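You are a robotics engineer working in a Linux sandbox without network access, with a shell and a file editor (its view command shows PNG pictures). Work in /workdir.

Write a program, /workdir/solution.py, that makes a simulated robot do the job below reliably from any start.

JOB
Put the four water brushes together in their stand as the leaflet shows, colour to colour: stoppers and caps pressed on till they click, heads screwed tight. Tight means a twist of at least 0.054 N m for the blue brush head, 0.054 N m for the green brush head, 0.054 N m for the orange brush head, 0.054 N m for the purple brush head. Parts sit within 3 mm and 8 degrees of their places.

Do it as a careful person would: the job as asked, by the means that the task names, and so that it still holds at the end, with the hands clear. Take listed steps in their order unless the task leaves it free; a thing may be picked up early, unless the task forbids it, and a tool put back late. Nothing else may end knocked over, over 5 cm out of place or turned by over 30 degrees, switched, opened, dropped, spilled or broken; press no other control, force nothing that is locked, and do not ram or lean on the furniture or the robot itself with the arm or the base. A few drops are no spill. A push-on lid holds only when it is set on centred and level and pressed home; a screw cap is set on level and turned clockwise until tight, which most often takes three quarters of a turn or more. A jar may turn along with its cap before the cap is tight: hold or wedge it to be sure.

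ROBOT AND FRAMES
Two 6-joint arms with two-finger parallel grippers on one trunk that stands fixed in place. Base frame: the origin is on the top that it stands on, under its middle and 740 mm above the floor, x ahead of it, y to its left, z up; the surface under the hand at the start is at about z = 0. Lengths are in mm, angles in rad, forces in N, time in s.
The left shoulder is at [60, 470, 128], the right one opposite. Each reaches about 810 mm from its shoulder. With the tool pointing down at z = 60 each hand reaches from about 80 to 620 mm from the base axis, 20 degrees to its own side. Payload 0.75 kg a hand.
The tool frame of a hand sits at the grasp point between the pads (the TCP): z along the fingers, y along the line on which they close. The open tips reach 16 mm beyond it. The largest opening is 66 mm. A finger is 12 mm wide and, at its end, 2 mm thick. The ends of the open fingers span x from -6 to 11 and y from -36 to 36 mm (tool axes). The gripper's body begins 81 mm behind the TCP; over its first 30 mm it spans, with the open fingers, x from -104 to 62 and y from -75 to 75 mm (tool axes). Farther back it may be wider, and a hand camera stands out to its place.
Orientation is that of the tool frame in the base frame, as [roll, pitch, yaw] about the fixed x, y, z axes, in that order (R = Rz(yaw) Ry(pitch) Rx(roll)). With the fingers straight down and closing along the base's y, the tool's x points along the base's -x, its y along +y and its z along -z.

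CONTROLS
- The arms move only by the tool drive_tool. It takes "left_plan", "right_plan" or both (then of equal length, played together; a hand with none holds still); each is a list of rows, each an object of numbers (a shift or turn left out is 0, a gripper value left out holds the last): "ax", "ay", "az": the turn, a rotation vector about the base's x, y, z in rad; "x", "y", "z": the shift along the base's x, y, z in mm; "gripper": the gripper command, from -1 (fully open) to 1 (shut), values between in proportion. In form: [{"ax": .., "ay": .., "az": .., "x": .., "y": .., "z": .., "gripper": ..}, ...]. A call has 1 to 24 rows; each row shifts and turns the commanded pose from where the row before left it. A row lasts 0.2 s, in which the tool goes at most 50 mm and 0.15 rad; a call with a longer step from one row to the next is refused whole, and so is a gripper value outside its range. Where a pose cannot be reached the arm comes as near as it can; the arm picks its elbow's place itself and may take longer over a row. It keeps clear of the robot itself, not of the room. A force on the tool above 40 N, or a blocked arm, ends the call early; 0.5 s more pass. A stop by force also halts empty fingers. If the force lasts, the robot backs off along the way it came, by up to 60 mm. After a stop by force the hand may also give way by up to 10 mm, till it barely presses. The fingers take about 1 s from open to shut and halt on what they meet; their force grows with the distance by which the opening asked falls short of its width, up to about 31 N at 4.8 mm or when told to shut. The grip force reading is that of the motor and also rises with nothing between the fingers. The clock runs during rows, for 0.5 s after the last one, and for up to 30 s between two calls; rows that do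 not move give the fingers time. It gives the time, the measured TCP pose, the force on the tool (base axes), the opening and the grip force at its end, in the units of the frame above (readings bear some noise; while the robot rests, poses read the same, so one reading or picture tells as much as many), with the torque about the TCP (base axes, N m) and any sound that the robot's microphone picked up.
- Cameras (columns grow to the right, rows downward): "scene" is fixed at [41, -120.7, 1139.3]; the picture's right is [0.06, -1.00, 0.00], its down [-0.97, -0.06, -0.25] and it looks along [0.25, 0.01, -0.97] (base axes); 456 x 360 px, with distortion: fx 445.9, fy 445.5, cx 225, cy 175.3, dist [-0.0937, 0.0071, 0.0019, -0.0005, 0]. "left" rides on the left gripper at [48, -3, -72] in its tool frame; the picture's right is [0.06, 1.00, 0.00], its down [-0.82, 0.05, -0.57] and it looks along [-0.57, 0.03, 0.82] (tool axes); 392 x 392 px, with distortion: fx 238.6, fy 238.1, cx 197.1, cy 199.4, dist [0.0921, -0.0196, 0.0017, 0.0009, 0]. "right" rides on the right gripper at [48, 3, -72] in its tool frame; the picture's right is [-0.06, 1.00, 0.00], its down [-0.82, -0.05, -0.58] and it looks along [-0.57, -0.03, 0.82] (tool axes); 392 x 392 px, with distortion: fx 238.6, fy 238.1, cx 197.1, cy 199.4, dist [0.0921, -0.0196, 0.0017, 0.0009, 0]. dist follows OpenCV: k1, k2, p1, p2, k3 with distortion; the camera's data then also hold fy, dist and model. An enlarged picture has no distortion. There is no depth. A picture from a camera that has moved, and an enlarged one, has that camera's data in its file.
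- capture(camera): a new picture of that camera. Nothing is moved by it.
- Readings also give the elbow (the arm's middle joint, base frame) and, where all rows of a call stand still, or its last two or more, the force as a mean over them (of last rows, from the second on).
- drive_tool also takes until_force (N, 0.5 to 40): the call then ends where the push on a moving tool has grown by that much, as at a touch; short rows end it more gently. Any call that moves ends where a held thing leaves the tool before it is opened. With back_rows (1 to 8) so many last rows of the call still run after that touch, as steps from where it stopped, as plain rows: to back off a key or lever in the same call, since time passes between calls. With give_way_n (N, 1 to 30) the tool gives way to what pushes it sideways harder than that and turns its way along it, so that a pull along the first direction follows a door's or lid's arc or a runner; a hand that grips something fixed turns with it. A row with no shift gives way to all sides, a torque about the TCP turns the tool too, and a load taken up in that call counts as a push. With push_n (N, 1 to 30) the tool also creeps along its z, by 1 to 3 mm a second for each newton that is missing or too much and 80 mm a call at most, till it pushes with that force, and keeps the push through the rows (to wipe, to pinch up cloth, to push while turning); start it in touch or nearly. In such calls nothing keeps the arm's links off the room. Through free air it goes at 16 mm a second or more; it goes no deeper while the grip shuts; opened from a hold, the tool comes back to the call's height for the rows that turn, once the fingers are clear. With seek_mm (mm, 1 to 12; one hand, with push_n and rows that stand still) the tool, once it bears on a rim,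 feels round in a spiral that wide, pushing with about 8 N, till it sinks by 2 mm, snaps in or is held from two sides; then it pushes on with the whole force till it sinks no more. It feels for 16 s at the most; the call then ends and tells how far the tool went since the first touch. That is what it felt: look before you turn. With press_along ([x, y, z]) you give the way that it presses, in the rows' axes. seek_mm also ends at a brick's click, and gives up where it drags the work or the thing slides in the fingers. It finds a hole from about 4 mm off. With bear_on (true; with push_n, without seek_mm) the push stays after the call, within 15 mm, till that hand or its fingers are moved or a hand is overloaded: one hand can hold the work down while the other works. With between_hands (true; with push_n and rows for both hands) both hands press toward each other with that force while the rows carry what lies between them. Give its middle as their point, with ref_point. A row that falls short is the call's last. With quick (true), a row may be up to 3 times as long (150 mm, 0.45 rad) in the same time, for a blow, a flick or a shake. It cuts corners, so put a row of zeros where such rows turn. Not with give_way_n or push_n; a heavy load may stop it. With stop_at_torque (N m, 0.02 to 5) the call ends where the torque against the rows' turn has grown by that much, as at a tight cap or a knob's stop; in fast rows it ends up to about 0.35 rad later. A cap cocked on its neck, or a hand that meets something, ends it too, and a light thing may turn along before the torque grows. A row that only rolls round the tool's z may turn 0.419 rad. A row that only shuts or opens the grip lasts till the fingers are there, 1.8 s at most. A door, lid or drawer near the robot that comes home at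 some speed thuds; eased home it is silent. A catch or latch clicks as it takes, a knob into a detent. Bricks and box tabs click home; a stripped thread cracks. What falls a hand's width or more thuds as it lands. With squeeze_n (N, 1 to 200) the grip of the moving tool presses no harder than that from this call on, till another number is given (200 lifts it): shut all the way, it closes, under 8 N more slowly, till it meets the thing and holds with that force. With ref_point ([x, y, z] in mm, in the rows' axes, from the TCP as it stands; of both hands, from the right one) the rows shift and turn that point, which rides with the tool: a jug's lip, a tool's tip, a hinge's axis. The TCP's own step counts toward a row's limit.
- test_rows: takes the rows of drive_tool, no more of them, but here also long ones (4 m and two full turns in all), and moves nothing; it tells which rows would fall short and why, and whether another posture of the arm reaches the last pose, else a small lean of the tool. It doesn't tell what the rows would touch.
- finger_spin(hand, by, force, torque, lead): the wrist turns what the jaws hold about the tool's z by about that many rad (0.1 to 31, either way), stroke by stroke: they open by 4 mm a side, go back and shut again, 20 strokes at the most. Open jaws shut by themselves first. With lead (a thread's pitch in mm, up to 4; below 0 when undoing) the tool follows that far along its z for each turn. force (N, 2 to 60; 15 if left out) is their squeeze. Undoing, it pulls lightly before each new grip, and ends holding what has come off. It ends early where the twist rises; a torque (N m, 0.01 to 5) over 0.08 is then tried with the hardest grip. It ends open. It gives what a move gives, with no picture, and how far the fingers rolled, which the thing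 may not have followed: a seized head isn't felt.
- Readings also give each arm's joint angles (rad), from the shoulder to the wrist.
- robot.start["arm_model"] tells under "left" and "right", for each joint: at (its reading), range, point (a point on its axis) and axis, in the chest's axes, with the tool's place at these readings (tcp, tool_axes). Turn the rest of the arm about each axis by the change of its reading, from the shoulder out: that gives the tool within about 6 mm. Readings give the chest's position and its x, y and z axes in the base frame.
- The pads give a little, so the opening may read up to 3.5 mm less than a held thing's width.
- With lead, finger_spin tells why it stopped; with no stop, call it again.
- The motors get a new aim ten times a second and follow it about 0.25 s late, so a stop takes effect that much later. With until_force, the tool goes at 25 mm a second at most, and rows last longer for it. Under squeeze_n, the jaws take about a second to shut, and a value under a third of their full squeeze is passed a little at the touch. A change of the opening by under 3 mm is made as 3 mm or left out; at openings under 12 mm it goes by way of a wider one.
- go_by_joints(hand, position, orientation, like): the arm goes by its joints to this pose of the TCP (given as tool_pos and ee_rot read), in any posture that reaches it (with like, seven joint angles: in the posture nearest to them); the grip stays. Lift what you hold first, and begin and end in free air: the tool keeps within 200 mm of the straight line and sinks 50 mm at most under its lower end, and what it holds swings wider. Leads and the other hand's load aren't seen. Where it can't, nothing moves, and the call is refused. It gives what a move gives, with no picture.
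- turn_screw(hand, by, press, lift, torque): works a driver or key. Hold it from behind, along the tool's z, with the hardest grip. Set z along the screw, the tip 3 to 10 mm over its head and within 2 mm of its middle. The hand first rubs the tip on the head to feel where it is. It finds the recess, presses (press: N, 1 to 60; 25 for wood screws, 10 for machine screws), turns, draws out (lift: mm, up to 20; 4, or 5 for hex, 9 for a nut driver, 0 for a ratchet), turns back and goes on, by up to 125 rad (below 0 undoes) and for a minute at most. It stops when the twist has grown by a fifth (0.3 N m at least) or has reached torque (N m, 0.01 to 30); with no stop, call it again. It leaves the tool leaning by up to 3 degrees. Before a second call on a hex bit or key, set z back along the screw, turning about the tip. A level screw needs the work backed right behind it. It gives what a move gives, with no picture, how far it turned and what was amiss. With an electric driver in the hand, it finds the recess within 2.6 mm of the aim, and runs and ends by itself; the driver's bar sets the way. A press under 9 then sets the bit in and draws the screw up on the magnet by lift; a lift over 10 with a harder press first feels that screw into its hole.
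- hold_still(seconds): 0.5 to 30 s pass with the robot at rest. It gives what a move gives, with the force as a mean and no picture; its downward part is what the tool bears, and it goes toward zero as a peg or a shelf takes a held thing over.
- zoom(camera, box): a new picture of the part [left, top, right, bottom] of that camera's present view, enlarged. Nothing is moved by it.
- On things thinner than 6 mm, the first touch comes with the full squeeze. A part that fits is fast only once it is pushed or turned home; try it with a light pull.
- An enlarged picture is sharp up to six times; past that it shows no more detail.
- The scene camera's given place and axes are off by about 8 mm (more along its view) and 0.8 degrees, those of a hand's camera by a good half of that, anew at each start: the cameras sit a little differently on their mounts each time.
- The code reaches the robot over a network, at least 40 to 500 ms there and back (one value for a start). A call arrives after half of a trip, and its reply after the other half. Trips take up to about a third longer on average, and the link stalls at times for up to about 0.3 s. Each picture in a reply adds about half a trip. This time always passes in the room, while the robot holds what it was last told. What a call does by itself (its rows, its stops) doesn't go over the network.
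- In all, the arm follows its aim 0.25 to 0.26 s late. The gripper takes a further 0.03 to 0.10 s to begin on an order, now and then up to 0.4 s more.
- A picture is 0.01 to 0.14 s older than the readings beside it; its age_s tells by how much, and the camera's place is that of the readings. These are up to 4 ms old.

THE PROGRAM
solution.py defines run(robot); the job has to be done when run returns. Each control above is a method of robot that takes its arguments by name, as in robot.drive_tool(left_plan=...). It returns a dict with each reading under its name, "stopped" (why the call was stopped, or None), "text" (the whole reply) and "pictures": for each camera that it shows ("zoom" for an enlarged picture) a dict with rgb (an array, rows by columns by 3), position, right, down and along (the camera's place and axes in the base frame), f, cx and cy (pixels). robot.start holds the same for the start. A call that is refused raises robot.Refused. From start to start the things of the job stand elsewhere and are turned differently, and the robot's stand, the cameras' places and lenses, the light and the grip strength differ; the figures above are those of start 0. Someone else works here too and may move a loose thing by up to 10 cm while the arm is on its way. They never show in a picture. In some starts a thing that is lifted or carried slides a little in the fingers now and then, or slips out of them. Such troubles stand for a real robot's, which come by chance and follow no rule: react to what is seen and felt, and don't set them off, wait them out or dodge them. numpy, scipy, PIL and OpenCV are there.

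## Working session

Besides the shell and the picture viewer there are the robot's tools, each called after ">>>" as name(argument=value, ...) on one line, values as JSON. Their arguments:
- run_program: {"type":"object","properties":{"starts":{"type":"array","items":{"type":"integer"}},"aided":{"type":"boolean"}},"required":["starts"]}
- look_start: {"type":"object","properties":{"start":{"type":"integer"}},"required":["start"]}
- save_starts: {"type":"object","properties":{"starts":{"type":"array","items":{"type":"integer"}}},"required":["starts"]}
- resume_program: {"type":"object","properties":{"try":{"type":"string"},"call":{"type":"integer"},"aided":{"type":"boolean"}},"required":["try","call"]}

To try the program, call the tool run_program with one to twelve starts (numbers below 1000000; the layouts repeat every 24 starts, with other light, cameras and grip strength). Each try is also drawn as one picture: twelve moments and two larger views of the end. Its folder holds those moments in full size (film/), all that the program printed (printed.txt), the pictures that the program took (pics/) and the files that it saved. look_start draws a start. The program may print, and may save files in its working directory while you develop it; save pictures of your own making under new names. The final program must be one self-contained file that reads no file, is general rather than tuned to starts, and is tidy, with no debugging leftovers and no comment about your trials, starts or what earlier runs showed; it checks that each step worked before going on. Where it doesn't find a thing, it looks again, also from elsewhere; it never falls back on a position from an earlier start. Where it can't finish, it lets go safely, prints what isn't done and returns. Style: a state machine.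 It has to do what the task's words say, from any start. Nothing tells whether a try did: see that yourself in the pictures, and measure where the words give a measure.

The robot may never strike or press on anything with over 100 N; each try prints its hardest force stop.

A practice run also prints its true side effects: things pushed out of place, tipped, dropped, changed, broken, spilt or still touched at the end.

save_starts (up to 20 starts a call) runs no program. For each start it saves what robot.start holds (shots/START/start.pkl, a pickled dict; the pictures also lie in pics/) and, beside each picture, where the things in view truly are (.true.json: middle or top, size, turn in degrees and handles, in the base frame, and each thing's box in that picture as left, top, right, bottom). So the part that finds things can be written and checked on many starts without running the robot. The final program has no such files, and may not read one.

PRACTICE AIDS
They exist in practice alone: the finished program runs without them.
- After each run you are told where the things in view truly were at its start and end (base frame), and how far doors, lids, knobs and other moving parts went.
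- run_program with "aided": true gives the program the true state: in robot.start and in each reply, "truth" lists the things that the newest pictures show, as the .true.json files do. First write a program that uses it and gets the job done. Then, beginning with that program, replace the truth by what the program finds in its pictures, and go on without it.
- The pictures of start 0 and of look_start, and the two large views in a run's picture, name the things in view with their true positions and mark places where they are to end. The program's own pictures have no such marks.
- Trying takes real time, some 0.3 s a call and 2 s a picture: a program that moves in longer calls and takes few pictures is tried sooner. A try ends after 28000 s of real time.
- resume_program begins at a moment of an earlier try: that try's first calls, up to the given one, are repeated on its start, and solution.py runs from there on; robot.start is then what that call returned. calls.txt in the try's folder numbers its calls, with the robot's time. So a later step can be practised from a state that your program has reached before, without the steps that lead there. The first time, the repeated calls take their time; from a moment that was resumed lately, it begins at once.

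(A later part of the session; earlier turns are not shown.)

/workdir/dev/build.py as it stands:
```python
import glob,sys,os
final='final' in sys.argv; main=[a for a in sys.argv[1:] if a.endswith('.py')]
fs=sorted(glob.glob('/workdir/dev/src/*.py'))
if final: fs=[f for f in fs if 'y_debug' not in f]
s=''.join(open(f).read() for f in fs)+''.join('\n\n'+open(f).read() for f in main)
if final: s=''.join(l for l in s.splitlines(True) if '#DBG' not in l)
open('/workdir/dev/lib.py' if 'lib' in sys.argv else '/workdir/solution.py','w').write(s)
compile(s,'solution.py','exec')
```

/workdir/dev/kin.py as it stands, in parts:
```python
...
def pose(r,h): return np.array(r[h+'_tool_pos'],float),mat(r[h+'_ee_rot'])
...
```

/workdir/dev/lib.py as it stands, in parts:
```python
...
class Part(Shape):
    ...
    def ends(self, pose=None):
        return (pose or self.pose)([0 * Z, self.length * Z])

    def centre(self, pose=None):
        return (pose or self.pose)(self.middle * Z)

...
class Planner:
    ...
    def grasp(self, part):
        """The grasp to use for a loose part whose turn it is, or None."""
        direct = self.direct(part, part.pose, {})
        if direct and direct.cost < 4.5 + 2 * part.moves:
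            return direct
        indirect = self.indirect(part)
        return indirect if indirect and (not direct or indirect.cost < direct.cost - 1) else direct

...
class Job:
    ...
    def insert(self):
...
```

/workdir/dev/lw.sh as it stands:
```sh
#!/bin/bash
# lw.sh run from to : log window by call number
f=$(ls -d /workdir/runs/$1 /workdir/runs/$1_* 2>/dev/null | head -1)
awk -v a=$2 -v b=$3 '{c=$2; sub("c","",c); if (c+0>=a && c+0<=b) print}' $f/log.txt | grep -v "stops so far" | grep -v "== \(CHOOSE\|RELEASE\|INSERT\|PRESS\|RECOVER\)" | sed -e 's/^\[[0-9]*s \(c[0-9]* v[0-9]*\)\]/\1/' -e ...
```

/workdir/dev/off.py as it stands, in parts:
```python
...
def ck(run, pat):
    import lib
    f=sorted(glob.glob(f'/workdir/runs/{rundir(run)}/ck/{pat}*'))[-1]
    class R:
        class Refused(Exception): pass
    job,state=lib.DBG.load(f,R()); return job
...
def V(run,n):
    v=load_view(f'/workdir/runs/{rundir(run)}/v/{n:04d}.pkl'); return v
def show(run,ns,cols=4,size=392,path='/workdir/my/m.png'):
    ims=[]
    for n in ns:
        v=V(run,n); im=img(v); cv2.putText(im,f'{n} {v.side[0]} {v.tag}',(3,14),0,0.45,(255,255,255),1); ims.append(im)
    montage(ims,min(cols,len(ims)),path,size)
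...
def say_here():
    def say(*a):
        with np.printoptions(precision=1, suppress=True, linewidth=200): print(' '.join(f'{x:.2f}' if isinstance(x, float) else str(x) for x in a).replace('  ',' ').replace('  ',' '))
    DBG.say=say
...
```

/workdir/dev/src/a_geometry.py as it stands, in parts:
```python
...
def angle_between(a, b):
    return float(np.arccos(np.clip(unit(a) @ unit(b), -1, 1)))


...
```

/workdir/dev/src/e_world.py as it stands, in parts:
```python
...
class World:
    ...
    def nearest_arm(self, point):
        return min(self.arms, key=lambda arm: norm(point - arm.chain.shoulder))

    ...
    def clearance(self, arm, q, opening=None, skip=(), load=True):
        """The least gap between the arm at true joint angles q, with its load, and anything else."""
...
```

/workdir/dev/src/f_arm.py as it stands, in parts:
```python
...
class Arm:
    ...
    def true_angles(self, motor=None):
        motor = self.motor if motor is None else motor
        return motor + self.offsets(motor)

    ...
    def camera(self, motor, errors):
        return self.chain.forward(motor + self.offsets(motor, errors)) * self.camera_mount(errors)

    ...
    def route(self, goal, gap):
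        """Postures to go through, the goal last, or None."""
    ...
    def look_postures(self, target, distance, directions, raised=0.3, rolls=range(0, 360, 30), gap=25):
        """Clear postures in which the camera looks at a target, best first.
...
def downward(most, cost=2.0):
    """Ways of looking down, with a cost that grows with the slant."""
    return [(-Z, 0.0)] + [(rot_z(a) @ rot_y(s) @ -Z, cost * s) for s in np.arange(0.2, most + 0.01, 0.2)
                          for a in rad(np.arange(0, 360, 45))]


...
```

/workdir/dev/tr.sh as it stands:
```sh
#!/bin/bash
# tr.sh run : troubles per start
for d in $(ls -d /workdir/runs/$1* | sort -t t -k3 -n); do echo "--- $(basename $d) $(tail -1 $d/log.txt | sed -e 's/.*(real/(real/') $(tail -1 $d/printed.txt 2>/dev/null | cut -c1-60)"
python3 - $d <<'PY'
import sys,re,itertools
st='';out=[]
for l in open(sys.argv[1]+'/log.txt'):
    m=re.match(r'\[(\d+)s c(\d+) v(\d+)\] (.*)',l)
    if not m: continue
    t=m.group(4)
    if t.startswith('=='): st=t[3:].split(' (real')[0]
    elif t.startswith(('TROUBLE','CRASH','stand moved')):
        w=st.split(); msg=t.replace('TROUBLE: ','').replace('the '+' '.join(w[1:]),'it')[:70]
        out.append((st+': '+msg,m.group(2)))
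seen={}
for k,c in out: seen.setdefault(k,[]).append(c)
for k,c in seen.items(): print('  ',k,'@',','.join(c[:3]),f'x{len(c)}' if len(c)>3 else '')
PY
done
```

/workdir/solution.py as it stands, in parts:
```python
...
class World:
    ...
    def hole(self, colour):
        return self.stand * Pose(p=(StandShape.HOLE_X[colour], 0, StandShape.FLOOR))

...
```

>>> resume_program(try="026_start5", call=474, aided=true)

```text
start 5: the program ran to its end; ended at 830 s after 98 calls; force stops 0; side effects: wb blue head is still touched; picture: runs/028_start5/film.png
truly, at the start (base frame, mm): brush stand middle [352.0, -87.0, 23.0], turned -177.0 degrees; blue brush barrel middle [331.0, 217.0, 8.0], turned -91.0 degrees; green brush barrel middle [221.0, 208.0, 8.0], turned -121.0 degrees; orange brush barrel middle [229.0, 82.0, 8.0], turned -87.0 degrees; purple brush barrel middle [313.0, 302.0, 8.0], turned -90.0 degrees; blue stopper middle [521.0, -227.0, 6.0], turned -29.0 degrees; blue brush head middle [219.0, -209.0, 10.0], turned -23.0 degrees; blue brush cap middle [291.0, -230.0, 23.0], turned -160.0 degrees; green stopper middle [223.0, -305.0, 6.0], turned 168.0 degrees; green brush head middle [306.0, -183.0, 24.0], turned -30.0 degrees; green brush cap middle [384.0, 28.0, 9.0], turned -55.0 degrees; orange stopper middle [396.0, -440.0, 6.0], turned 76.0 degrees; orange brush head middle [361.0, -229.0, 23.0], turned 127.0 degrees; orange brush cap middle [414.0, -307.0, 23.0], turned -18.0 degrees; purple stopper middle [415.0, -393.0, 6.0], turned -120.0 degrees; purple brush head middle [269.0, -381.0, 15.0], turned 166.0 degrees
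truly, at the end (base frame, mm): brush stand middle [352.0, -87.0, 23.0], turned -177.0 degrees; blue brush barrel middle [442.0, -86.0, 68.0], turned -167.0 degrees; green brush barrel middle [382.0, -89.0, 65.0], turned -177.0 degrees; orange brush barrel middle [322.0, -92.0, 65.0], turned -177.0 degrees; purple brush barrel middle [262.0, -96.0, 65.0], turned -177.0 degrees; blue brush head middle [442.0, -86.0, 133.0], turned -79.0 degrees; blue brush cap middle [291.0, -230.0, 23.0], turned -160.0 degrees; green stopper middle [382.0, -89.0, 113.0], turned -57.0 degrees; green brush head middle [306.0, -183.0, 24.0], turned -30.0 degrees; green brush cap middle [384.0, 28.0, 9.0], turned -55.0 degrees; orange brush head middle [361.0, -229.0, 23.0], turned 127.0 degrees; orange brush cap middle [414.0, -307.0, 23.0], turned -18.0 degrees; purple stopper middle [262.0, -96.0, 113.0], turned 171.0 degrees; purple brush head middle [269.0, -381.0, 15.0], turned 166.0 degrees; purple brush cap middle [189.0, -4.0, 9.0], turned -24.0 degrees; leaflet middle [603.0, 53.0, 133.0], turned -90.0 degrees
```

```bash
cd /workdir/dev; grep "\] T \|reply" ../runs/028_start5/log.txt | sed -e 's/^\[[0-9]*s c[0-9]* v[0-9]*\] //; s/\[.*\]//' | cut -c1-140 | tail -29
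```

```text
T stroke True j6 55.5 cmd 55.6 M -0.10 head -105.00  barrel 176.00 open 18.40
T opened j6 55.2 cmd 55.6 M -0.14 head -103.00  barrel 179.00 open 28.40
T shut j6 -152.0 cmd -151.0 M 0.14 head -103.00  barrel 179.00 open 18.40
   reply drive_tool right 
T stroke True j6 -128.2 cmd -128.1 M -0.07 head -107.00  barrel 174.00 open 18.00
T opened j6 -128.2 cmd -128.1 M 0.05 head -104.00  barrel 178.00 open 28.00
T shut j6 -151.5 cmd -151.2 M 0.07 head -103.00  barrel 178.00 open 18.40
T back j6 -151.9 cmd -152.3 M -0.09 head -103.00  barrel 179.00 open 18.40
T back j6 -153.4 cmd -153.5 M -0.16 head -101.00  barrel -180.00 open 18.40
T back j6 -154.4 cmd -154.6 M -0.13 head -100.00  barrel -179.00 open 18.40
T back j6 -155.4 cmd -155.7 M -0.14 head -99.00  barrel -178.00 open 18.40
T back j6 -156.4 cmd -156.9 M -0.12 head -98.00  barrel -177.00 open 18.40
T back j6 -158.0 cmd -158.0 M -0.12 head -96.00  barrel -175.00 open 18.40
T back j6 -159.0 cmd -159.2 M -0.15 head -95.00  barrel -174.00 open 18.40
T back j6 -160.0 cmd -160.3 M -0.12 head -94.00  barrel -173.00 open 18.40
T back j6 -160.8 cmd -161.5 M -0.17 head -93.00  barrel -172.00 open 18.40
T back j6 -162.3 cmd -162.6 M -0.16 head -92.00  barrel -170.00 open 18.40
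T back j6 -163.4 cmd -163.8 M -0.18 head -90.00  barrel -169.00 open 18.40
T back j6 -164.6 cmd -164.9 M -0.23 head -89.00  barrel -168.00 open 18.40
T back j6 -165.5 cmd -166.1 M -0.28 head -88.00  barrel -167.00 open 18.40
T back j6 -166.6 cmd -167.2 M -0.25 head -87.00  barrel -167.00 open 18.40
T back j6 -167.8 cmd -168.3 M -0.24 head -86.00  barrel -167.00 open 18.40
T back j6 -169.0 cmd -169.5 M -0.18 head -85.00  barrel -167.00 open 18.40
T back j6 -170.1 cmd -170.6 M -0.22 head -84.00  barrel -167.00 open 18.40
T back j6 -171.3 cmd -171.8 M -0.20 head -83.00  barrel -167.00 open 18.40
T back j6 -172.1 cmd -172.9 M -0.24 head -82.00  barrel -167.00 open 18.40
T back j6 -173.5 cmd -174.1 M -0.24 head -80.00  barrel -167.00 open 18.40
T back j6 -174.8 cmd -175.2 M -0.23 head -79.00  barrel -167.00 open 18.40
T back j6 -174.8 cmd -176.4 M -0.20 head -79.00  barrel -167.00 open 18.40
```

```bash
cd /workdir/dev
python3 build.py; grep -n "^RESUME\|^def MAIN" ../solution.py; rm -rf src_026; cp -r src src_026
```

```text
(no output)
```

>>> run_program(starts=[2,3,8,10,11,12,13,14,15,16,17,18], aided=true)

```text
start 2: the program ran to its end; ended at 1899 s after 1138 calls; force stops 0; side effects: none; picture: runs/029_start2/film.png
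truly, at the start (base frame, mm): brush stand middle [259.0, -59.0, 23.0], turned -177.0 degrees; blue brush barrel middle [384.0, 106.0, 8.0], turned -87.0 degrees; green brush barrel middle [236.0, 336.0, 8.0], turned -109.0 degrees; orange brush barrel middle [339.0, 197.0, 8.0], turned -94.0 degrees; purple brush barrel middle [400.0, 280.0, 8.0], turned -123.0 degrees; blue stopper middle [530.0, -312.0, 6.0], turned -60.0 degrees; blue brush head middle [488.0, -358.0, 10.0], turned -73.0 degrees; blue brush cap middle [462.0, -225.0, 9.0], turned -44.0 degrees; green stopper middle [348.0, -431.0, 6.0], turned 119.0 degrees; green brush head middle [239.0, -415.0, 10.0], turned -103.0 degrees; green brush cap middle [436.0, -321.0, 16.0], turned 2.0 degrees; orange brush head middle [256.0, 87.0, 8.0], turned 168.0 degrees; orange brush cap middle [395.0, -269.0, 23.0], turned -111.0 degrees; purple stopper middle [303.0, 120.0, 6.0], turned -53.0 degrees; purple brush head middle [161.0, -144.0, 8.0], turned 98.0 degrees; purple brush cap middle [241.0, -305.0, 9.0], turned -7.0 degrees
truly, at the end (base frame, mm): brush stand middle [259.0, -59.0, 23.0], turned -177.0 degrees; blue brush barrel middle [349.0, -58.0, 65.0], turned 180.0 degrees; green brush barrel middle [289.0, -61.0, 65.0], turned -175.0 degrees; orange brush barrel middle [229.0, -65.0, 65.0], turned 179.0 degrees; purple brush barrel middle [169.0, -68.0, 65.0], turned -179.0 degrees; blue brush head middle [349.0, -58.0, 129.0], turned -58.0 degrees; blue brush cap middle [349.0, -58.0, 150.0], turned -45.0 degrees; green brush head middle [289.0, -61.0, 131.0], turned -65.0 degrees; green brush cap middle [289.0, -61.0, 150.0], turned -101.0 degrees; orange brush head middle [229.0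, -65.0, 132.0], turned 82.0 degrees; orange brush cap middle [229.0, -65.0, 150.0], turned -79.0 degrees; purple stopper middle [169.0, -68.0, 113.0], turned 77.0 degrees; purple brush head middle [169.0, -68.0, 133.0], turned 174.0 degrees; purple brush cap middle [169.0, -68.0, 150.0], turned -168.0 degrees; pink eraser middle [310.0, 445.0, 7.0], turned -98.0 degrees; blotting block middle [390.0, 455.0, 10.0], turned -84.0 degrees
All four brushes are put together.

start 3: the program ran to its end; ended at 1589 s after 1030 calls; force stops 0; side effects: none; picture: runs/029_start3/film.png
truly, at the start (base frame, mm): brush stand middle [340.0, -20.0, 23.0], turned -90.0 degrees; blue brush barrel middle [218.0, 153.0, 8.0], turned -66.0 degrees; green brush barrel middle [386.0, 327.0, 8.0], turned -69.0 degrees; orange brush barrel middle [438.0, 153.0, 8.0], turned -70.0 degrees; purple brush barrel middle [337.0, 265.0, 8.0], turned -95.0 degrees; blue stopper middle [454.0, -210.0, 6.0], turned 131.0 degrees; blue brush head middle [417.0, -76.0, 10.0], turned 18.0 degrees; blue brush cap middle [381.0, -190.0, 23.0], turned 56.0 degrees; green stopper middle [493.0, -31.0, 6.0], turned -11.0 degrees; green brush head middle [233.0, -38.0, 10.0], turned 46.0 degrees; green brush cap middle [414.0, -19.0, 9.0], turned -95.0 degrees; orange stopper middle [516.0, -293.0, 6.0], turned 166.0 degrees; orange brush head middle [454.0, -91.0, 8.0], turned -57.0 degrees; orange brush cap middle [368.0, -317.0, 23.0], turned -115.0 degrees; purple brush head middle [234.0, -366.0, 8.0], turned 177.0 degrees; purple brush cap middle [457.0, 27.0, 9.0], turned -69.0 degrees
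truly, at the end (base frame, mm): brush stand middle [340.0, -20.0, 23.0], turned -90.0 degrees; blue brush barrel middle [344.0, 70.0, 65.0], turned -91.0 degrees; green brush barrel middle [344.0, 10.0, 65.0], turned -95.0 degrees; orange brush barrel middle [344.0, -50.0, 65.0], turned -94.0 degrees; purple brush barrel middle [344.0, -110.0, 65.0], turned -93.0 degrees; blue brush head middle [344.0, 70.0, 129.0], turned 179.0 degrees; blue brush cap middle [344.0, 70.0, 150.0], turned -151.0 degrees; green brush head middle [344.0, 10.0, 131.0], turned 160.0 degrees; green brush cap middle [344.0, 10.0, 150.0], turned -166.0 degrees; orange brush head middle [344.0, -50.0, 132.0], turned 148.0 degrees; orange brush cap middle [344.0, -50.0, 150.0], turned 150.0 degrees; purple brush head middle [344.0, -110.0, 133.0], turned -55.0 degrees; purple brush cap middle [344.0, -110.0, 150.0], turned 166.0 degrees; pink eraser middle [310.0, 445.0, 7.0], turned -98.0 degrees; blotting block middle [390.0, 455.0, 10.0], turned -84.0 degrees; pocket brush middle [317.0, 552.0, 15.0], turned -90.0 degrees
All four brushes are put together.

start 8: the program ran to its end; ended at 2075 s after 1071 calls; force stops 0; side effects: none; picture: runs/029_start8/film.png
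truly, at the start (base frame, mm): brush stand middle [334.0, -17.0, 23.0], turned -91.0 degrees; blue brush barrel middle [207.0, 145.0, 8.0], turned -85.0 degrees; green brush barrel middle [289.0, 323.0, 8.0], turned -109.0 degrees; orange brush barrel middle [356.0, 179.0, 8.0], turned -78.0 degrees; blue stopper middle [487.0, -288.0, 6.0], turned -131.0 degrees; blue brush head middle [237.0, -90.0, 10.0], turned -41.0 degrees; blue brush cap middle [407.0, -261.0, 9.0], turned -147.0 degrees; green stopper middle [198.0, 39.0, 6.0], turned 28.0 degrees; green brush head middle [403.0, -446.0, 10.0], turned -164.0 degrees; green brush cap middle [416.0, 33.0, 9.0], turned -139.0 degrees; orange brush head middle [406.0, -399.0, 8.0], turned -142.0 degrees; orange brush cap middle [308.0, -441.0, 9.0], turned 157.0 degrees; purple stopper middle [235.0, 79.0, 6.0], turned 18.0 degrees; purple brush head middle [181.0, -336.0, 8.0], turned -178.0 degrees; purple brush cap middle [466.0, -137.0, 9.0], turned -118.0 degrees; blotting block middle [390.0, 455.0, 10.0], turned -84.0 degrees
truly, at the end (base frame, mm): brush stand middle [316.0, -42.0, 23.0], turned -92.0 degrees; blue brush barrel middle [323.0, 47.0, 65.0], turned -97.0 degrees; green brush barrel middle [321.0, -13.0, 65.0], turned -96.0 degrees; orange brush barrel middle [319.0, -73.0, 65.0], turned -94.0 degrees; purple brush barrel middle [317.0, -133.0, 65.0], turned -96.0 degrees; blue brush head middle [323.0, 47.0, 129.0], turned 50.0 degrees; blue brush cap middle [323.0, 47.0, 150.0], turned 10.0 degrees; green brush head middle [321.0, -13.0, 131.0], turned 165.0 degrees; green brush cap middle [321.0, -13.0, 150.0], turned 157.0 degrees; orange brush head middle [319.0, -73.0, 132.0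], turned -179.0 degrees; orange brush cap middle [319.0, -73.0, 150.0], turned 161.0 degrees; purple brush head middle [317.0, -133.0, 133.0], turned -45.0 degrees; purple brush cap middle [317.0, -133.0, 150.0], turned -49.0 degrees; pink eraser middle [310.0, 445.0, 7.0], turned -98.0 degrees; blotting block middle [390.0, 455.0, 10.0], turned -84.0 degrees; pocket brush middle [317.0, 552.0, 15.0], turned -90.0 degrees
All four brushes are put together.

start 10: the program ran to its end; ended at 1324 s after 873 calls; force stops 0; side effects: none; picture: runs/029_start10/film.png
truly, at the start (base frame, mm): brush stand middle [334.0, -25.0, 23.0], turned -91.0 degrees; blue brush barrel middle [300.0, 202.0, 8.0], turned -76.0 degrees; green brush barrel middle [270.0, 321.0, 8.0], turned -85.0 degrees; orange brush barrel middle [388.0, 141.0, 8.0], turned -82.0 degrees; purple brush barrel middle [428.0, 242.0, 8.0], turned -81.0 degrees; blue stopper middle [188.0, -110.0, 6.0], turned -156.0 degrees; blue brush head middle [393.0, -426.0, 10.0], turned -6.0 degrees; blue brush cap middle [217.0, -217.0, 9.0], turned -5.0 degrees; green stopper middle [151.0, -259.0, 6.0], turned 93.0 degrees; green brush head middle [234.0, -421.0, 10.0], turned -80.0 degrees; green brush cap middle [233.0, -158.0, 9.0], turned -123.0 degrees; orange stopper middle [151.0, -330.0, 6.0], turned -62.0 degrees; orange brush head middle [232.0, 47.0, 8.0], turned 83.0 degrees; orange brush cap middle [279.0, -440.0, 9.0], turned -100.0 degrees; purple stopper middle [427.0, -122.0, 6.0], turned 114.0 degrees; purple brush head middle [451.0, -86.0, 8.0], turned 150.0 degrees
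truly, at the end (base frame, mm): brush stand middle [334.0, -25.0, 23.0], turned -91.0 degrees; blue brush barrel middle [340.0, 65.0, 65.0], turned -94.0 degrees; green brush barrel middle [304.0, 363.0, 8.0], turned -109.0 degrees; orange brush barrel middle [337.0, -55.0, 65.0], turned -95.0 degrees; purple brush barrel middle [336.0, -115.0, 65.0], turned -95.0 degrees; blue brush head middle [340.0, 65.0, 129.0], turned 180.0 degrees; blue brush cap middle [340.0, 65.0, 150.0], turned -67.0 degrees; green stopper middle [151.0, -259.0, 6.0], turned 93.0 degrees; green brush cap middle [233.0, -158.0, 9.0], turned -123.0 degrees; orange brush head middle [337.0, -55.0, 132.0], turned 176.0 degrees; orange brush cap middle [337.0, -55.0, 150.0], turned 154.0 degrees; purple stopper middle [336.0, -115.0, 113.0], turned -44.0 degrees; purple brush head middle [336.0, -115.0, 133.0], turned 136.0 degrees; purple brush cap middle [336.0, -115.0, 150.0], turned -50.0 degrees; pink eraser middle [310.0, 445.0, 7.0], turned -98.0 degrees; blotting block middle [390.0, 455.0, 10.0], turned -84.0 degrees
solution.py:581: RuntimeWarning: invalid value encountered in sqrt
  spread = np.sqrt(np.linalg.eigvalsh(np.cov(points[:, :2].T)))
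Not done: green barrel, green stopper, green head, green cap

start 11: the program ran to its end; ended at 1716 s after 1110 calls; force stops 0; side effects: none; picture: runs/029_start11/film.png
truly, at the start (base frame, mm): brush stand middle [377.0, -68.0, 23.0], turned 75.0 degrees; blue brush barrel middle [263.0, 166.0, 8.0], turned -92.0 degrees; green brush barrel middle [378.0, 152.0, 8.0], turned -95.0 degrees; orange brush barrel middle [398.0, 98.0, 8.0], turned -81.0 degrees; purple brush barrel middle [210.0, 230.0, 8.0], turned -75.0 degrees; blue brush head middle [253.0, -106.0, 10.0], turned -113.0 degrees; blue brush cap middle [237.0, -307.0, 9.0], turned 78.0 degrees; green stopper middle [193.0, -151.0, 6.0], turned -69.0 degrees; green brush head middle [439.0, -419.0, 13.0], turned 51.0 degrees; green brush cap middle [334.0, -341.0, 23.0], turned 102.0 degrees; orange brush head middle [227.0, -52.0, 8.0], turned 155.0 degrees; orange brush cap middle [334.0, -458.0, 9.0], turned -36.0 degrees; purple stopper middle [545.0, -329.0, 6.0], turned 62.0 degrees; purple brush head middle [484.0, -343.0, 8.0], turned -10.0 degrees; purple brush cap middle [224.0, -373.0, 9.0], turned -86.0 degrees; peg board middle [349.0, -334.0, 11.0], turned -94.0 degrees
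truly, at the end (base frame, mm): brush stand middle [377.0, -68.0, 23.0], turned 75.0 degrees; blue brush barrel middle [350.0, -154.0, 65.0], turned -105.0 degrees; green brush barrel middle [365.0, -97.0, 65.0], turned -109.0 degrees; orange brush barrel middle [381.0, -39.0, 65.0], turned -105.0 degrees; purple brush barrel middle [397.0, 19.0, 65.0], turned -106.0 degrees; blue brush head middle [350.0, -154.0, 129.0], turned -46.0 degrees; blue brush cap middle [350.0, -154.0, 150.0], turned -47.0 degrees; green brush head middle [365.0, -97.0, 131.0], turned -87.0 degrees; green brush cap middle [365.0, -97.0, 150.0], turned 144.0 degrees; orange brush head middle [381.0, -39.0, 132.0], turned 141.0 degrees; orange brush cap middle [381.0, -39.0, 150.0], turned -179.0 degrees; purple brush head middle [397.0, 19.0, 133.0], turned 178.0 degrees; purple brush cap middle [397.0, 19.0, 150.0], turned -179.0 degrees; pocket brush middle [317.0, 502.0, 15.0], turned -90.0 degrees; pink eraser middle [310.0, 395.0, 7.0], turned -98.0 degrees; blotting block middle [390.0, 405.0, 10.0], turned -84.0 degrees
All four brushes are put together.

start 12: the program ran to its end; ended at 1886 s after 1146 calls; force stops 0; side effects: none; picture: runs/029_start12/film.png
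truly, at the start (base frame, mm): brush stand middle [268.0, -44.0, 23.0], turned 0.0 degrees; blue brush barrel middle [323.0, 197.0, 8.0], turned -91.0 degrees; green brush barrel middle [236.0, 340.0, 8.0], turned -62.0 degrees; orange brush barrel middle [396.0, 106.0, 8.0], turned -61.0 degrees; purple brush barrel middle [352.0, 251.0, 8.0], turned -102.0 degrees; blue stopper middle [364.0, -140.0, 6.0], turned -16.0 degrees; blue brush head middle [459.0, -304.0, 10.0], turned 129.0 degrees; blue brush cap middle [351.0, -322.0, 23.0], turned -55.0 degrees; green brush head middle [463.0, -182.0, 10.0], turned -55.0 degrees; green brush cap middle [318.0, -419.0, 9.0], turned -125.0 degrees; orange stopper middle [468.0, -322.0, 6.0], turned -5.0 degrees; orange brush head middle [251.0, 75.0, 8.0], turned 2.0 degrees; orange brush cap middle [410.0, -231.0, 23.0], turned -166.0 degrees; purple stopper middle [318.0, -155.0, 6.0], turned -177.0 degrees; purple brush head middle [261.0, -155.0, 13.0], turned 24.0 degrees; purple brush cap middle [459.0, -99.0, 9.0], turned -116.0 degrees
truly, at the end (base frame, mm): brush stand middle [268.0, -44.0, 23.0], turned 0.0 degrees; blue brush barrel middle [177.0, -40.0, 65.0], turned 176.0 degrees; green brush barrel middle [238.0, -40.0, 65.0], turned 177.0 degrees; orange brush barrel middle [396.0, 106.0, 8.0], turned -61.0 degrees; purple brush barrel middle [358.0, -39.0, 65.0], turned 179.0 degrees; blue stopper middle [177.0, -40.0, 113.0], turned -157.0 degrees; blue brush head middle [177.0, -40.0, 129.0], turned 48.0 degrees; blue brush cap middle [177.0, -40.0, 150.0], turned -84.0 degrees; green brush head middle [238.0, -40.0, 131.0], turned -74.0 degrees; green brush cap middle [238.0, -40.0, 150.0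], turned -37.0 degrees; orange stopper middle [469.0, -321.0, 6.0], turned -6.0 degrees; orange brush head middle [251.0, 75.0, 8.0], turned 2.0 degrees; orange brush cap middle [406.0, -232.0, 23.0], turned -167.0 degrees; purple stopper middle [358.0, -39.0, 113.0], turned -55.0 degrees; purple brush head middle [358.0, -39.0, 133.0], turned -65.0 degrees; purple brush cap middle [358.0, -39.0, 150.0], turned -45.0 degrees
solution.py:581: RuntimeWarning: invalid value encountered in sqrt
  spread = np.sqrt(np.linalg.eigvalsh(np.cov(points[:, :2].T)))
Not done: orange barrel, orange stopper, orange head, orange cap

start 13: the program ran to its end; ended at 1694 s after 1125 calls; force stops 0; side effects: none; picture: runs/029_start13/film.png
truly, at the start (base frame, mm): brush stand middle [347.0, -30.0, 23.0], turned -91.0 degrees; blue brush barrel middle [212.0, 164.0, 8.0], turned -101.0 degrees; green brush barrel middle [462.0, 308.0, 8.0], turned -109.0 degrees; orange brush barrel middle [351.0, 182.0, 8.0], turned -108.0 degrees; blue stopper middle [284.0, -251.0, 14.0], turned -44.0 degrees; blue brush head middle [326.0, -414.0, 10.0], turned -110.0 degrees; blue brush cap middle [245.0, -29.0, 9.0], turned -164.0 degrees; green brush head middle [259.0, -407.0, 10.0], turned 131.0 degrees; green brush cap middle [459.0, 60.0, 9.0], turned -65.0 degrees; orange stopper middle [266.0, -107.0, 6.0], turned -109.0 degrees; orange brush head middle [466.0, 119.0, 8.0], turned -98.0 degrees; orange brush cap middle [455.0, -192.0, 9.0], turned -60.0 degrees; purple brush head middle [183.0, -137.0, 8.0], turned -152.0 degrees; purple brush cap middle [323.0, -229.0, 23.0], turned -12.0 degrees; leaflet middle [619.0, -16.0, 133.0], turned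 -88.0 degrees; peg board middle [340.0, -275.0, 11.0], turned -90.0 degrees
truly, at the end (base frame, mm): brush stand middle [347.0, -30.0, 23.0], turned -91.0 degrees; green brush barrel middle [352.0, 0.0, 65.0], turned -94.0 degrees; orange brush barrel middle [350.0, -60.0, 65.0], turned -96.0 degrees; purple brush barrel middle [349.0, -120.0, 65.0], turned -89.0 degrees; blue brush cap middle [353.0, 60.0, 150.0], turned -140.0 degrees; green brush head middle [352.0, 0.0, 131.0], turned -175.0 degrees; green brush cap middle [352.0, 0.0, 150.0], turned -166.0 degrees; orange brush head middle [350.0, -60.0, 132.0], turned 173.0 degrees; orange brush cap middle [350.0, -60.0, 150.0], turned 158.0 degrees; purple brush head middle [349.0, -120.0, 133.0], turned -41.0 degrees; purple brush cap middle [349.0, -120.0, 150.0], turned -56.0 degrees; pink eraser middle [310.0, 445.0, 7.0], turned -98.0 degrees; blotting block middle [390.0, 455.0, 10.0], turned -84.0 degrees; pocket brush middle [317.0, 552.0, 15.0], turned -90.0 degrees; sketching pen middle [273.0, 552.0, 15.0], turned -90.0 degrees; little water cup middle [390.0, 525.0, 11.0], turned 90.0 degrees
All four brushes are put together.

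start 14: the program ran to its end; ended at 1648 s after 1065 calls; force stops 0; side effects: none; picture: runs/029_start14/film.png
truly, at the start (base frame, mm): brush stand middle [255.0, -128.0, 23.0], turned -176.0 degrees; blue brush barrel middle [345.0, 157.0, 8.0], turned -82.0 degrees; green brush barrel middle [296.0, 294.0, 8.0], turned -62.0 degrees; orange brush barrel middle [211.0, 66.0, 8.0], turned -124.0 degrees; purple brush barrel middle [206.0, 201.0, 8.0], turned -82.0 degrees; blue stopper middle [444.0, -317.0, 6.0], turned 42.0 degrees; blue brush head middle [309.0, -443.0, 10.0], turned 46.0 degrees; blue brush cap middle [200.0, -332.0, 9.0], turned -78.0 degrees; green stopper middle [427.0, -141.0, 6.0], turned 78.0 degrees; green brush head middle [274.0, -457.0, 10.0], turned -57.0 degrees; green brush cap middle [282.0, -385.0, 23.0], turned -11.0 degrees; orange brush head middle [170.0, -18.0, 8.0], turned -22.0 degrees; orange brush cap middle [220.0, -293.0, 9.0], turned -121.0 degrees; purple brush head middle [192.0, -236.0, 8.0], turned -19.0 degrees; purple brush cap middle [350.0, -20.0, 9.0], turned -76.0 degrees; little water cup middle [390.0, 475.0, 11.0], turned 90.0 degrees
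truly, at the end (base frame, mm): brush stand middle [255.0, -128.0, 23.0], turned -176.0 degrees; blue brush barrel middle [345.0, -126.0, 65.0], turned 179.0 degrees; green brush barrel middle [285.0, -130.0, 65.0], turned -178.0 degrees; orange brush barrel middle [225.0, -134.0, 65.0], turned 1.0 degrees; purple brush barrel middle [165.0, -138.0, 65.0], turned 179.0 degrees; blue brush head middle [345.0, -126.0, 129.0], turned -38.0 degrees; blue brush cap middle [345.0, -126.0, 150.0], turned -31.0 degrees; green brush head middle [285.0, -130.0, 131.0], turned -71.0 degrees; green brush cap middle [285.0, -130.0, 150.0], turned -81.0 degrees; orange brush head middle [225.0, -134.0, 132.0], turned -52.0 degrees; orange brush cap middle [225.0, -134.0, 150.0], turned -60.0 degrees; purple brush head middle [165.0, -138.0, 133.0], turned 178.0 degrees; purple brush cap middle [165.0, -138.0, 150.0], turned 89.0 degrees; pocket brush middle [317.0, 502.0, 15.0], turned -90.0 degrees; pink eraser middle [310.0, 395.0, 7.0], turned -98.0 degrees; sketching pen middle [273.0, 502.0, 15.0], turned -90.0 degrees
All four brushes are put together.

start 15: the program ran to its end; ended at 1866 s after 1022 calls; force stops 0; side effects: none; picture: runs/029_start15/film.png
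truly, at the start (base frame, mm): brush stand middle [340.0, -20.0, 23.0], turned -90.0 degrees; blue brush barrel middle [368.0, 214.0, 8.0], turned -93.0 degrees; green brush barrel middle [452.0, 291.0, 8.0], turned -70.0 degrees; orange brush barrel middle [222.0, 109.0, 8.0], turned -54.0 degrees; purple brush barrel middle [292.0, 282.0, 8.0], turned -119.0 degrees; blue stopper middle [143.0, -236.0, 6.0], turned -69.0 degrees; blue brush head middle [486.0, -378.0, 9.0], turned 152.0 degrees; blue brush cap middle [229.0, -108.0, 9.0], turned 34.0 degrees; green stopper middle [193.0, -160.0, 6.0], turned -16.0 degrees; green brush head middle [443.0, -107.0, 10.0], turned 162.0 degrees; green brush cap middle [453.0, -380.0, 9.0], turned 55.0 degrees; orange stopper middle [161.0, -195.0, 6.0], turned -13.0 degrees; orange brush head middle [342.0, -431.0, 8.0], turned 8.0 degrees; orange brush cap middle [415.0, -194.0, 23.0], turned -4.0 degrees; purple stopper middle [196.0, -15.0, 6.0], turned -61.0 degrees; purple brush head middle [378.0, -443.0, 8.0], turned -12.0 degrees
truly, at the end (base frame, mm): brush stand middle [340.0, -20.0, 23.0], turned -90.0 degrees; blue brush barrel middle [344.0, 69.0, 65.0], turned -90.0 degrees; green brush barrel middle [344.0, 9.0, 65.0], turned -90.0 degrees; orange brush barrel middle [344.0, -50.0, 65.0], turned -93.0 degrees; purple brush barrel middle [344.0, -110.0, 65.0], turned -95.0 degrees; blue brush head middle [344.0, 69.0, 129.0], turned 150.0 degrees; blue brush cap middle [344.0, 69.0, 150.0], turned -168.0 degrees; green brush head middle [344.0, 9.0, 131.0], turned 147.0 degrees; green brush cap middle [344.0, 9.0, 150.0], turned -163.0 degrees; orange brush head middle [344.0, -50.0, 132.0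], turned -174.0 degrees; orange brush cap middle [344.0, -50.0, 150.0], turned 166.0 degrees; purple brush head middle [344.0, -110.0, 133.0], turned -55.0 degrees; purple brush cap middle [412.0, -14.0, 9.0], turned 90.0 degrees; pink eraser middle [310.0, 445.0, 7.0], turned -98.0 degrees; blotting block middle [390.0, 455.0, 10.0], turned -84.0 degrees; pocket brush middle [317.0, 552.0, 15.0], turned -90.0 degrees
Not done: purple cap

start 16: the program ran to its end; ended at 1762 s after 1165 calls; force stops 0; side effects: none; picture: runs/029_start16/film.png
truly, at the start (base frame, mm): brush stand middle [356.0, -5.0, 23.0], turned -92.0 degrees; blue brush barrel middle [354.0, 210.0, 8.0], turned -93.0 degrees; green brush barrel middle [238.0, 334.0, 8.0], turned -59.0 degrees; orange brush barrel middle [296.0, 152.0, 8.0], turned -92.0 degrees; purple brush barrel middle [370.0, 297.0, 8.0], turned -110.0 degrees; blue brush head middle [409.0, -396.0, 10.0], turned -94.0 degrees; blue brush cap middle [256.0, 4.0, 9.0], turned 44.0 degrees; green brush head middle [478.0, -298.0, 10.0], turned -126.0 degrees; green brush cap middle [191.0, -232.0, 9.0], turned -171.0 degrees; orange stopper middle [269.0, 78.0, 6.0], turned 45.0 degrees; orange brush head middle [189.0, -146.0, 8.0], turned 164.0 degrees; orange brush cap middle [441.0, -124.0, 9.0], turned -146.0 degrees; purple brush head middle [227.0, -265.0, 8.0], turned 145.0 degrees; purple brush cap middle [301.0, -343.0, 23.0], turned 73.0 degrees; peg board middle [340.0, -275.0, 11.0], turned -90.0 degrees; leaflet middle [613.0, -35.0, 133.0], turned -92.0 degrees
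truly, at the end (base frame, mm): brush stand middle [356.0, -5.0, 23.0], turned -92.0 degrees; blue brush barrel middle [363.0, 85.0, 65.0], turned -96.0 degrees; green brush barrel middle [362.0, 25.0, 65.0], turned -92.0 degrees; orange brush barrel middle [359.0, -35.0, 65.0], turned -96.0 degrees; purple brush barrel middle [357.0, -95.0, 65.0], turned -95.0 degrees; blue brush head middle [363.0, 85.0, 129.0], turned -171.0 degrees; blue brush cap middle [363.0, 85.0, 150.0], turned 39.0 degrees; green brush head middle [362.0, 25.0, 131.0], turned -179.0 degrees; green brush cap middle [362.0, 25.0, 150.0], turned 177.0 degrees; orange stopper middle [359.0, -35.0, 113.0], turned 131.0 degrees; orange brush head middle [359.0, -35.0, 132.0], turned 166.0 degrees; orange brush cap middle [359.0, -35.0, 150.0], turned 148.0 degrees; purple brush head middle [357.0, -95.0, 133.0], turned -61.0 degrees; purple brush cap middle [357.0, -95.0, 150.0], turned -47.0 degrees; pink eraser middle [310.0, 445.0, 7.0], turned -98.0 degrees; blotting block middle [390.0, 455.0, 10.0], turned -84.0 degrees
All four brushes are put together.

start 17: the program ran to its end; ended at 1623 s after 1064 calls; force stops 0; side effects: none; picture: runs/029_start17/film.png
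truly, at the start (base frame, mm): brush stand middle [353.0, -26.0, 23.0], turned -89.0 degrees; blue brush barrel middle [330.0, 212.0, 8.0], turned -94.0 degrees; green brush barrel middle [230.0, 315.0, 8.0], turned -68.0 degrees; orange brush barrel middle [453.0, 151.0, 8.0], turned -68.0 degrees; purple brush barrel middle [422.0, 257.0, 8.0], turned -92.0 degrees; blue stopper middle [464.0, -240.0, 6.0], turned 45.0 degrees; blue brush head middle [294.0, -395.0, 10.0], turned -89.0 degrees; blue brush cap middle [442.0, -31.0, 9.0], turned 12.0 degrees; green brush head middle [230.0, -249.0, 10.0], turned -117.0 degrees; green brush cap middle [505.0, -175.0, 9.0], turned -107.0 degrees; orange brush head middle [212.0, -313.0, 8.0], turned -127.0 degrees; orange brush cap middle [266.0, -152.0, 9.0], turned -32.0 degrees; purple brush head middle [427.0, 33.0, 9.0], turned -14.0 degrees; peg board middle [340.0, -275.0, 11.0], turned -90.0 degrees; leaflet middle [624.0, -15.0, 133.0], turned -89.0 degrees; pink eraser middle [310.0, 445.0, 7.0], turned -98.0 degrees
truly, at the end (base frame, mm): brush stand middle [353.0, -26.0, 23.0], turned -89.0 degrees; blue brush barrel middle [354.0, 63.0, 65.0], turned -92.0 degrees; green brush barrel middle [357.0, 4.0, 65.0], turned -88.0 degrees; orange brush barrel middle [358.0, -56.0, 65.0], turned -92.0 degrees; purple brush barrel middle [359.0, -116.0, 65.0], turned -91.0 degrees; blue brush head middle [354.0, 63.0, 129.0], turned 165.0 degrees; blue brush cap middle [354.0, 63.0, 150.0], turned -145.0 degrees; green brush head middle [357.0, 4.0, 131.0], turned 179.0 degrees; green brush cap middle [357.0, 4.0, 150.0], turned 167.0 degrees; orange brush head middle [358.0, -56.0, 132.0], turned 167.0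 degrees; orange brush cap middle [358.0, -56.0, 150.0], turned 172.0 degrees; purple brush head middle [359.0, -116.0, 133.0], turned -154.0 degrees; purple brush cap middle [359.0, -116.0, 150.0], turned -32.0 degrees; pink eraser middle [310.0, 445.0, 7.0], turned -98.0 degrees; blotting block middle [390.0, 455.0, 10.0], turned -84.0 degrees; pocket brush middle [317.0, 552.0, 15.0], turned -90.0 degrees
All four brushes are put together.

start 18: the program ran to its end; ended at 1995 s after 1168 calls; force stops 0; side effects: none; picture: runs/029_start18/film.png
truly, at the start (base frame, mm): brush stand middle [308.0, -14.0, 23.0], turned -87.0 degrees; blue brush barrel middle [290.0, 207.0, 8.0], turned -76.0 degrees; green brush barrel middle [434.0, 344.0, 8.0], turned -124.0 degrees; orange brush barrel middle [269.0, 155.0, 8.0], turned -94.0 degrees; purple brush barrel middle [260.0, 273.0, 8.0], turned -115.0 degrees; blue stopper middle [268.0, -469.0, 6.0], turned 43.0 degrees; blue brush head middle [344.0, -474.0, 10.0], turned -167.0 degrees; blue brush cap middle [485.0, -291.0, 9.0], turned -28.0 degrees; green stopper middle [344.0, -402.0, 6.0], turned -124.0 degrees; green brush head middle [235.0, -94.0, 10.0], turned -105.0 degrees; green brush cap middle [358.0, -378.0, 17.0], turned -55.0 degrees; orange stopper middle [403.0, 84.0, 6.0], turned -58.0 degrees; orange brush head middle [230.0, -231.0, 13.0], turned -147.0 degrees; orange brush cap middle [419.0, -120.0, 9.0], turned -75.0 degrees; purple stopper middle [393.0, -427.0, 6.0], turned 128.0 degrees; purple brush head middle [207.0, 16.0, 8.0], turned -83.0 degrees
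truly, at the end (base frame, mm): brush stand middle [307.0, -14.0, 23.0], turned -87.0 degrees; blue brush barrel middle [306.0, 76.0, 65.0], turned -89.0 degrees; green brush barrel middle [309.0, 16.0, 65.0], turned -91.0 degrees; orange brush barrel middle [313.0, -44.0, 65.0], turned -87.0 degrees; purple brush barrel middle [315.0, -104.0, 65.0], turned -89.0 degrees; blue brush head middle [306.0, 76.0, 129.0], turned 178.0 degrees; blue brush cap middle [306.0, 76.0, 150.0], turned -164.0 degrees; green brush head middle [309.0, 16.0, 131.0], turned -174.0 degrees; green brush cap middle [309.0, 16.0, 150.0], turned -158.0 degrees; orange stopper middle [313.0, -44.0, 113.0], turned 171.0 degrees; orange brush head middle [313.0, -44.0, 132.0], turned -175.0 degrees; orange brush cap middle [313.0, -44.0, 150.0], turned -176.0 degrees; purple brush head middle [315.0, -104.0, 133.0], turned 174.0 degrees; purple brush cap middle [315.0, -104.0, 150.0], turned -44.0 degrees; pink eraser middle [310.0, 445.0, 7.0], turned -98.0 degrees; blotting block middle [390.0, 455.0, 10.0], turned -84.0 degrees
All four brushes are put together.
```

```bash
cd /workdir/dev; ./tr.sh 029
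```

```text
--- 029_start2 (real 3072 cpu 78) All four brushes are put together.
   TAKE purple barrel: it has moved @ 241 
   TAKE blue stopper: the fingers missed it @ 306,323 
--- 029_start3 (real 2627 cpu 82) All four brushes are put together.
--- 029_start8 (real 3190 cpu 83) All four brushes are put together.
   CALIBRATE : stand moved? [ 0.8   1.61  2.62  2.72  1.48 93.13] @ 20 
--- 029_start10 (real 2142 cpu 68) Not done: green barrel, green stopper, green head, green cap
   TAKE green barrel: it has moved @ 160 
   INSPECT green barrel: no grasp fits it @ 169,255,261 x11
--- 029_start11 (real 2880 cpu 104) All four brushes are put together.
--- 029_start12 (real 2748 cpu 127) Not done: orange barrel, orange stopper, orange head, orange
   INSPECT orange barrel: it does not look right @ 265,274,330 x6
   INSPECT orange barrel: it is not where it was @ 321,425,502 x6
--- 029_start13 (real 2807 cpu 92) All four brushes are put together.
   TAKE blue stopper: it has moved @ 316,325 
   LINE_UP blue stopper: it sits askew in the fingers @ 511 
   LAY_ASIDE blue stopper: no place to lay it @ 513 
--- 029_start14 (real 2811 cpu 77) All four brushes are put together.
   TAKE green barrel: it has moved @ 157 
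   INSPECT green barrel: it does not look right @ 163 
--- 029_start15 (real 2959 cpu 85) Not done: purple cap
   TAKE blue barrel: it has moved @ 118 
   INSPECT blue barrel: it does not look right @ 124 
   INSPECT purple cap: no clear way @ 988,991,994 x12
--- 029_start16 (real 2922 cpu 89) All four brushes are put together.
   INSPECT orange barrel: it is not where it was @ 249 
--- 029_start17 (real 2729 cpu 80) All four brushes are put together.
   TAKE green stopper: it has moved @ 401 
   INSPECT green stopper: it is not where it was @ 404 
--- 029_start18 (real 3054 cpu 92) All four brushes are put together.
   TAKE blue barrel: it has moved @ 122 
   INSPECT blue barrel: it is not where it was @ 125 
   TAKE blue stopper: a move was stopped (right hand out of reach, approached as far as the  @ 321,332 
   INSERT purple stopper: it is caught on a rim @ 501 
   TAKE blue stopper: no clear way @ 557 
```

```bash
cd /workdir/dev; ./lw.sh 029_start10 155 170; echo; ./lw.sh 029_start12 258 332 | grep -v "purple\|held\|miss\|stage\|settled"; echo; ./lw.sh 029_start15 982 992; grep -n "purple cap" ../runs/029_start15/log.txt | head -5 | cut -c1-200
```

```text
c157 v44 measured green barrel 0.98 302 [-0.2 0.79 -0.63] [1. 0.09 0. ]
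c157 v44 height -0.66
c157 v44 plan left True across 1 30.00 50 30.00 0.26 [ 2.5 0. 10.73] [0.4 0.26 2.1 0.26 1.26 0.35]
c157 v44 == TAKE green barrel
c160 v45 aimed green barrel 0.00 0 [0. 0. 0.] [-0. 0.01 -0.69]
c160 v45 TROUBLE: the green barrel has moved
c160 v45 == INSPECT green barrel
c163 v46 gone: green barrel
c163 v46 noted ['green barrel'] unknown [] leads 13
c166 v47 noted ['green barrel'] unknown [] leads 13
c169 v48 measured green barrel 0.98 294 [ 0.23 1.66 -0.36] [ 0.95 -0.32 0. ]
c169 v48 height -0.52
c169 v48 TROUBLE: no grasp fits the green barrel
c169 v48 == INSPECT orange barrel

c259 v73 noted 13 unknown [] leads 47
c259 v73 == INSPECT orange barrel
c262 v74 noted [] unknown [] leads 48
c265 v75 measured orange barrel 0.33 95 [-131.79 -361.16 -7.92] [ 0.01 1. -0.03]
c265 v75 TROUBLE: the orange barrel does not look right
c265 v75 == FIND orange barrel
c268 v76 noted 6 unknown [] leads 54
c268 v76 == INSPECT orange barrel
c271 v77 noted [] unknown [] leads 56
c274 v78 measured orange barrel 0.31 90 [-128.35 -352.59 51.8 ] [-0.01 1. -0.04]
c274 v78 TROUBLE: the orange barrel does not look right
c281 v80 height 2.03
c281 v80 plan left True across 1 30.00 50 30.00 0.30 [ 2.5 0. 10.55] [0.55 0.58 1.54 0.16 1.52 0.29]
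c287 v81 shut 19.90 30.90 [-0.33 0.12 -0.23] [ 1.3 -1.3 3.5]
c314 v86 sits [-0.27 0.68 0.37 0.03 -0.25 2.73]
c314 v86 truth [ 0.55 -2.81 -0.49]
c314 v86 == FIND orange barrel
c318 v87 noted 7 unknown [] leads 62
c318 v87 == INSPECT orange barrel
c321 v88 gone: orange barrel
c321 v88 TROUBLE: the orange barrel is not where it was
c321 v88 == FIND orange barrel
c324 v89 noted 7 unknown [] leads 70
c324 v89 == INSPECT orange barrel
c327 v90 noted ['blue cap'] unknown [] leads 72
c330 v91 measured blue cap 0.91 88 [-3.95 -3.32 -1.67] [0.82 0.57 0.02]
c330 v91 measured orange barrel 0.37 110 [-129.73 -429.11 -2.29] [ 0.01 1. -0.1 ]
c330 v91 TROUBLE: the orange barrel does not look right
c330 v91 == FIND orange barrel

c985 v176 seating orange cap 0.84 119 place 0.81 103
c985 v176 sits [ 0.15 0.15 -0.01 -0.24 0.2 0.05]
c985 v176 truth [7.07 1.45 0.1 ]
c985 v176 == INSPECT purple cap
c988 v177 noted ['purple cap'] unknown [] leads 10
c988 v177 TROUBLE: no clear way
c988 v177 == INSPECT purple cap
c991 v178 noted ['purple cap'] unknown [] leads 10
c991 v178 TROUBLE: no clear way
c991 v178 == INSPECT purple cap
475:[1816s c985 v176] == INSPECT purple cap (real 2903 cpu 77)
476:[1821s c988 v177] noted ['purple cap'] unknown [] leads 10
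478:[1821s c988 v177] == RECOVER purple cap (real 2909 cpu 78)
479:[1821s c988 v177] == CHOOSE purple cap (real 2909 cpu 78)
480:[1821s c988 v177] == INSPECT purple cap (real 2909 cpu 78)
```

```bash
cd /workdir/dev; python3 build.py lib; cat > /tmp/t.py <<'E'
import sys; sys.path.insert(0,'/workdir/dev')
from off import *
np.set_printoptions(precision=2,suppress=True)
job=ck('029_start15','0988_RECOVER'); w=job.world; part=job.part; say_here()
arm=w.nearest_arm(part.centre()); print(arm.side, arm.true_angles(), w.clearance(arm,arm.true_angles()), w.leaflet.p, part.centre())
first=V('029_start15',177); target=part.ends().mean(0)
ways=[(way,cost+0.5*abs(way@part.pose.axis)) for way,cost in downward(0.8,0.5) if angle_between(way,target-first.camera.p)>0.45]
for a in w.arms:
  for d in (191,240,300):
    qs=list(a.look_postures(target,d,ways,0.42)); print(a.side,d,len(qs))
    for q in qs[:3]: print('  ',q,w.clearance(a,q),[a.route(q,g) is not None for g in (34,22,12)])
p=job.planner.grasp(part); print(p and (p.direct,p.cost,p.arm.side))
show('029_start12',[74,76,87,89])
E
python3 /tmp/t.py; grep -n "orange barrel" ../runs/029_start12/log.txt | head -8 | cut -c1-220
```

```text
right [ 0.79  0.61  1.02  0.27  1.35 -2.47] 27.225637451170428 [511.74  -8.35   0.  ] [418.89 -13.1    9.43]
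left 191 0
left 240 14
   [0.53 0.43 1.52 0.85 1.03 1.09] 31.927481347689664 [True, True, True]
   [0.63 0.49 1.27 0.55 1.17 1.43] 26.781149848118574 [True, True, True]
   [0.46 0.37 1.86 1.3  0.89 1.09] 35.982687045082415 [True, True, True]
left 300 82
   [0.83 0.07 1.73 0.23 0.79 1.21] 25.990726828649414 [True, True, True]
   [ 1.01  0.26  1.36 -0.14  1.14  0.04] 25.991233303536106 [True, True, True]
   [ 1.1   0.25  1.4  -0.28  1.11 -0.33] 28.341535358670036 [True, True, True]
right 191 0
right 240 14
   [0.8  0.46 1.17 0.15 1.25 0.73] 29.964805823183923 [True, True, True]
   [0.87 0.78 0.56 0.05 1.71 1.33] 26.158097409393342 [True, True, True]
   [ 0.56  0.44  1.37  0.65  1.15 -0.81] 29.139507125201774 [True, True, True]
right 300 101
   [ 1.11  0.4   1.11 -0.29  1.38 -2.6 ] 28.28919731876745 [True, True, True]
   [ 1.16  0.54  0.87 -0.37  1.56 -2.06] 27.06053021888669 [True, True, True]
   [0.87 0.47 0.92 0.05 1.53 0.32] 42.31939213511587 [True, True, True]
(False, np.float64(0.24061646407463058), 'right')
6:[157s c111 v34] noted 15 unknown ['orange barrel'] leads 19
9:[170s c115 v35] noted ['blue barrel', 'purple barrel'] unknown ['orange barrel'] leads 19
31:[233s c152 v43] noted ['green barrel'] unknown ['orange barrel'] leads 19
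52:[293s c186 v50] == FIND orange barrel (real 403 cpu 25)
53:[302s c191 v51] noted ['blue cap', 'blue head'] unknown ['orange barrel'] leads 22
54:[306s c194 v52] noted ['green cap', 'blue cap'] unknown ['orange barrel'] leads 21
55:[310s c197 v53] noted [] unknown ['orange barrel'] leads 20
56:[314s c200 v54] noted ['blue cap'] unknown ['orange barrel'] leads 20
```

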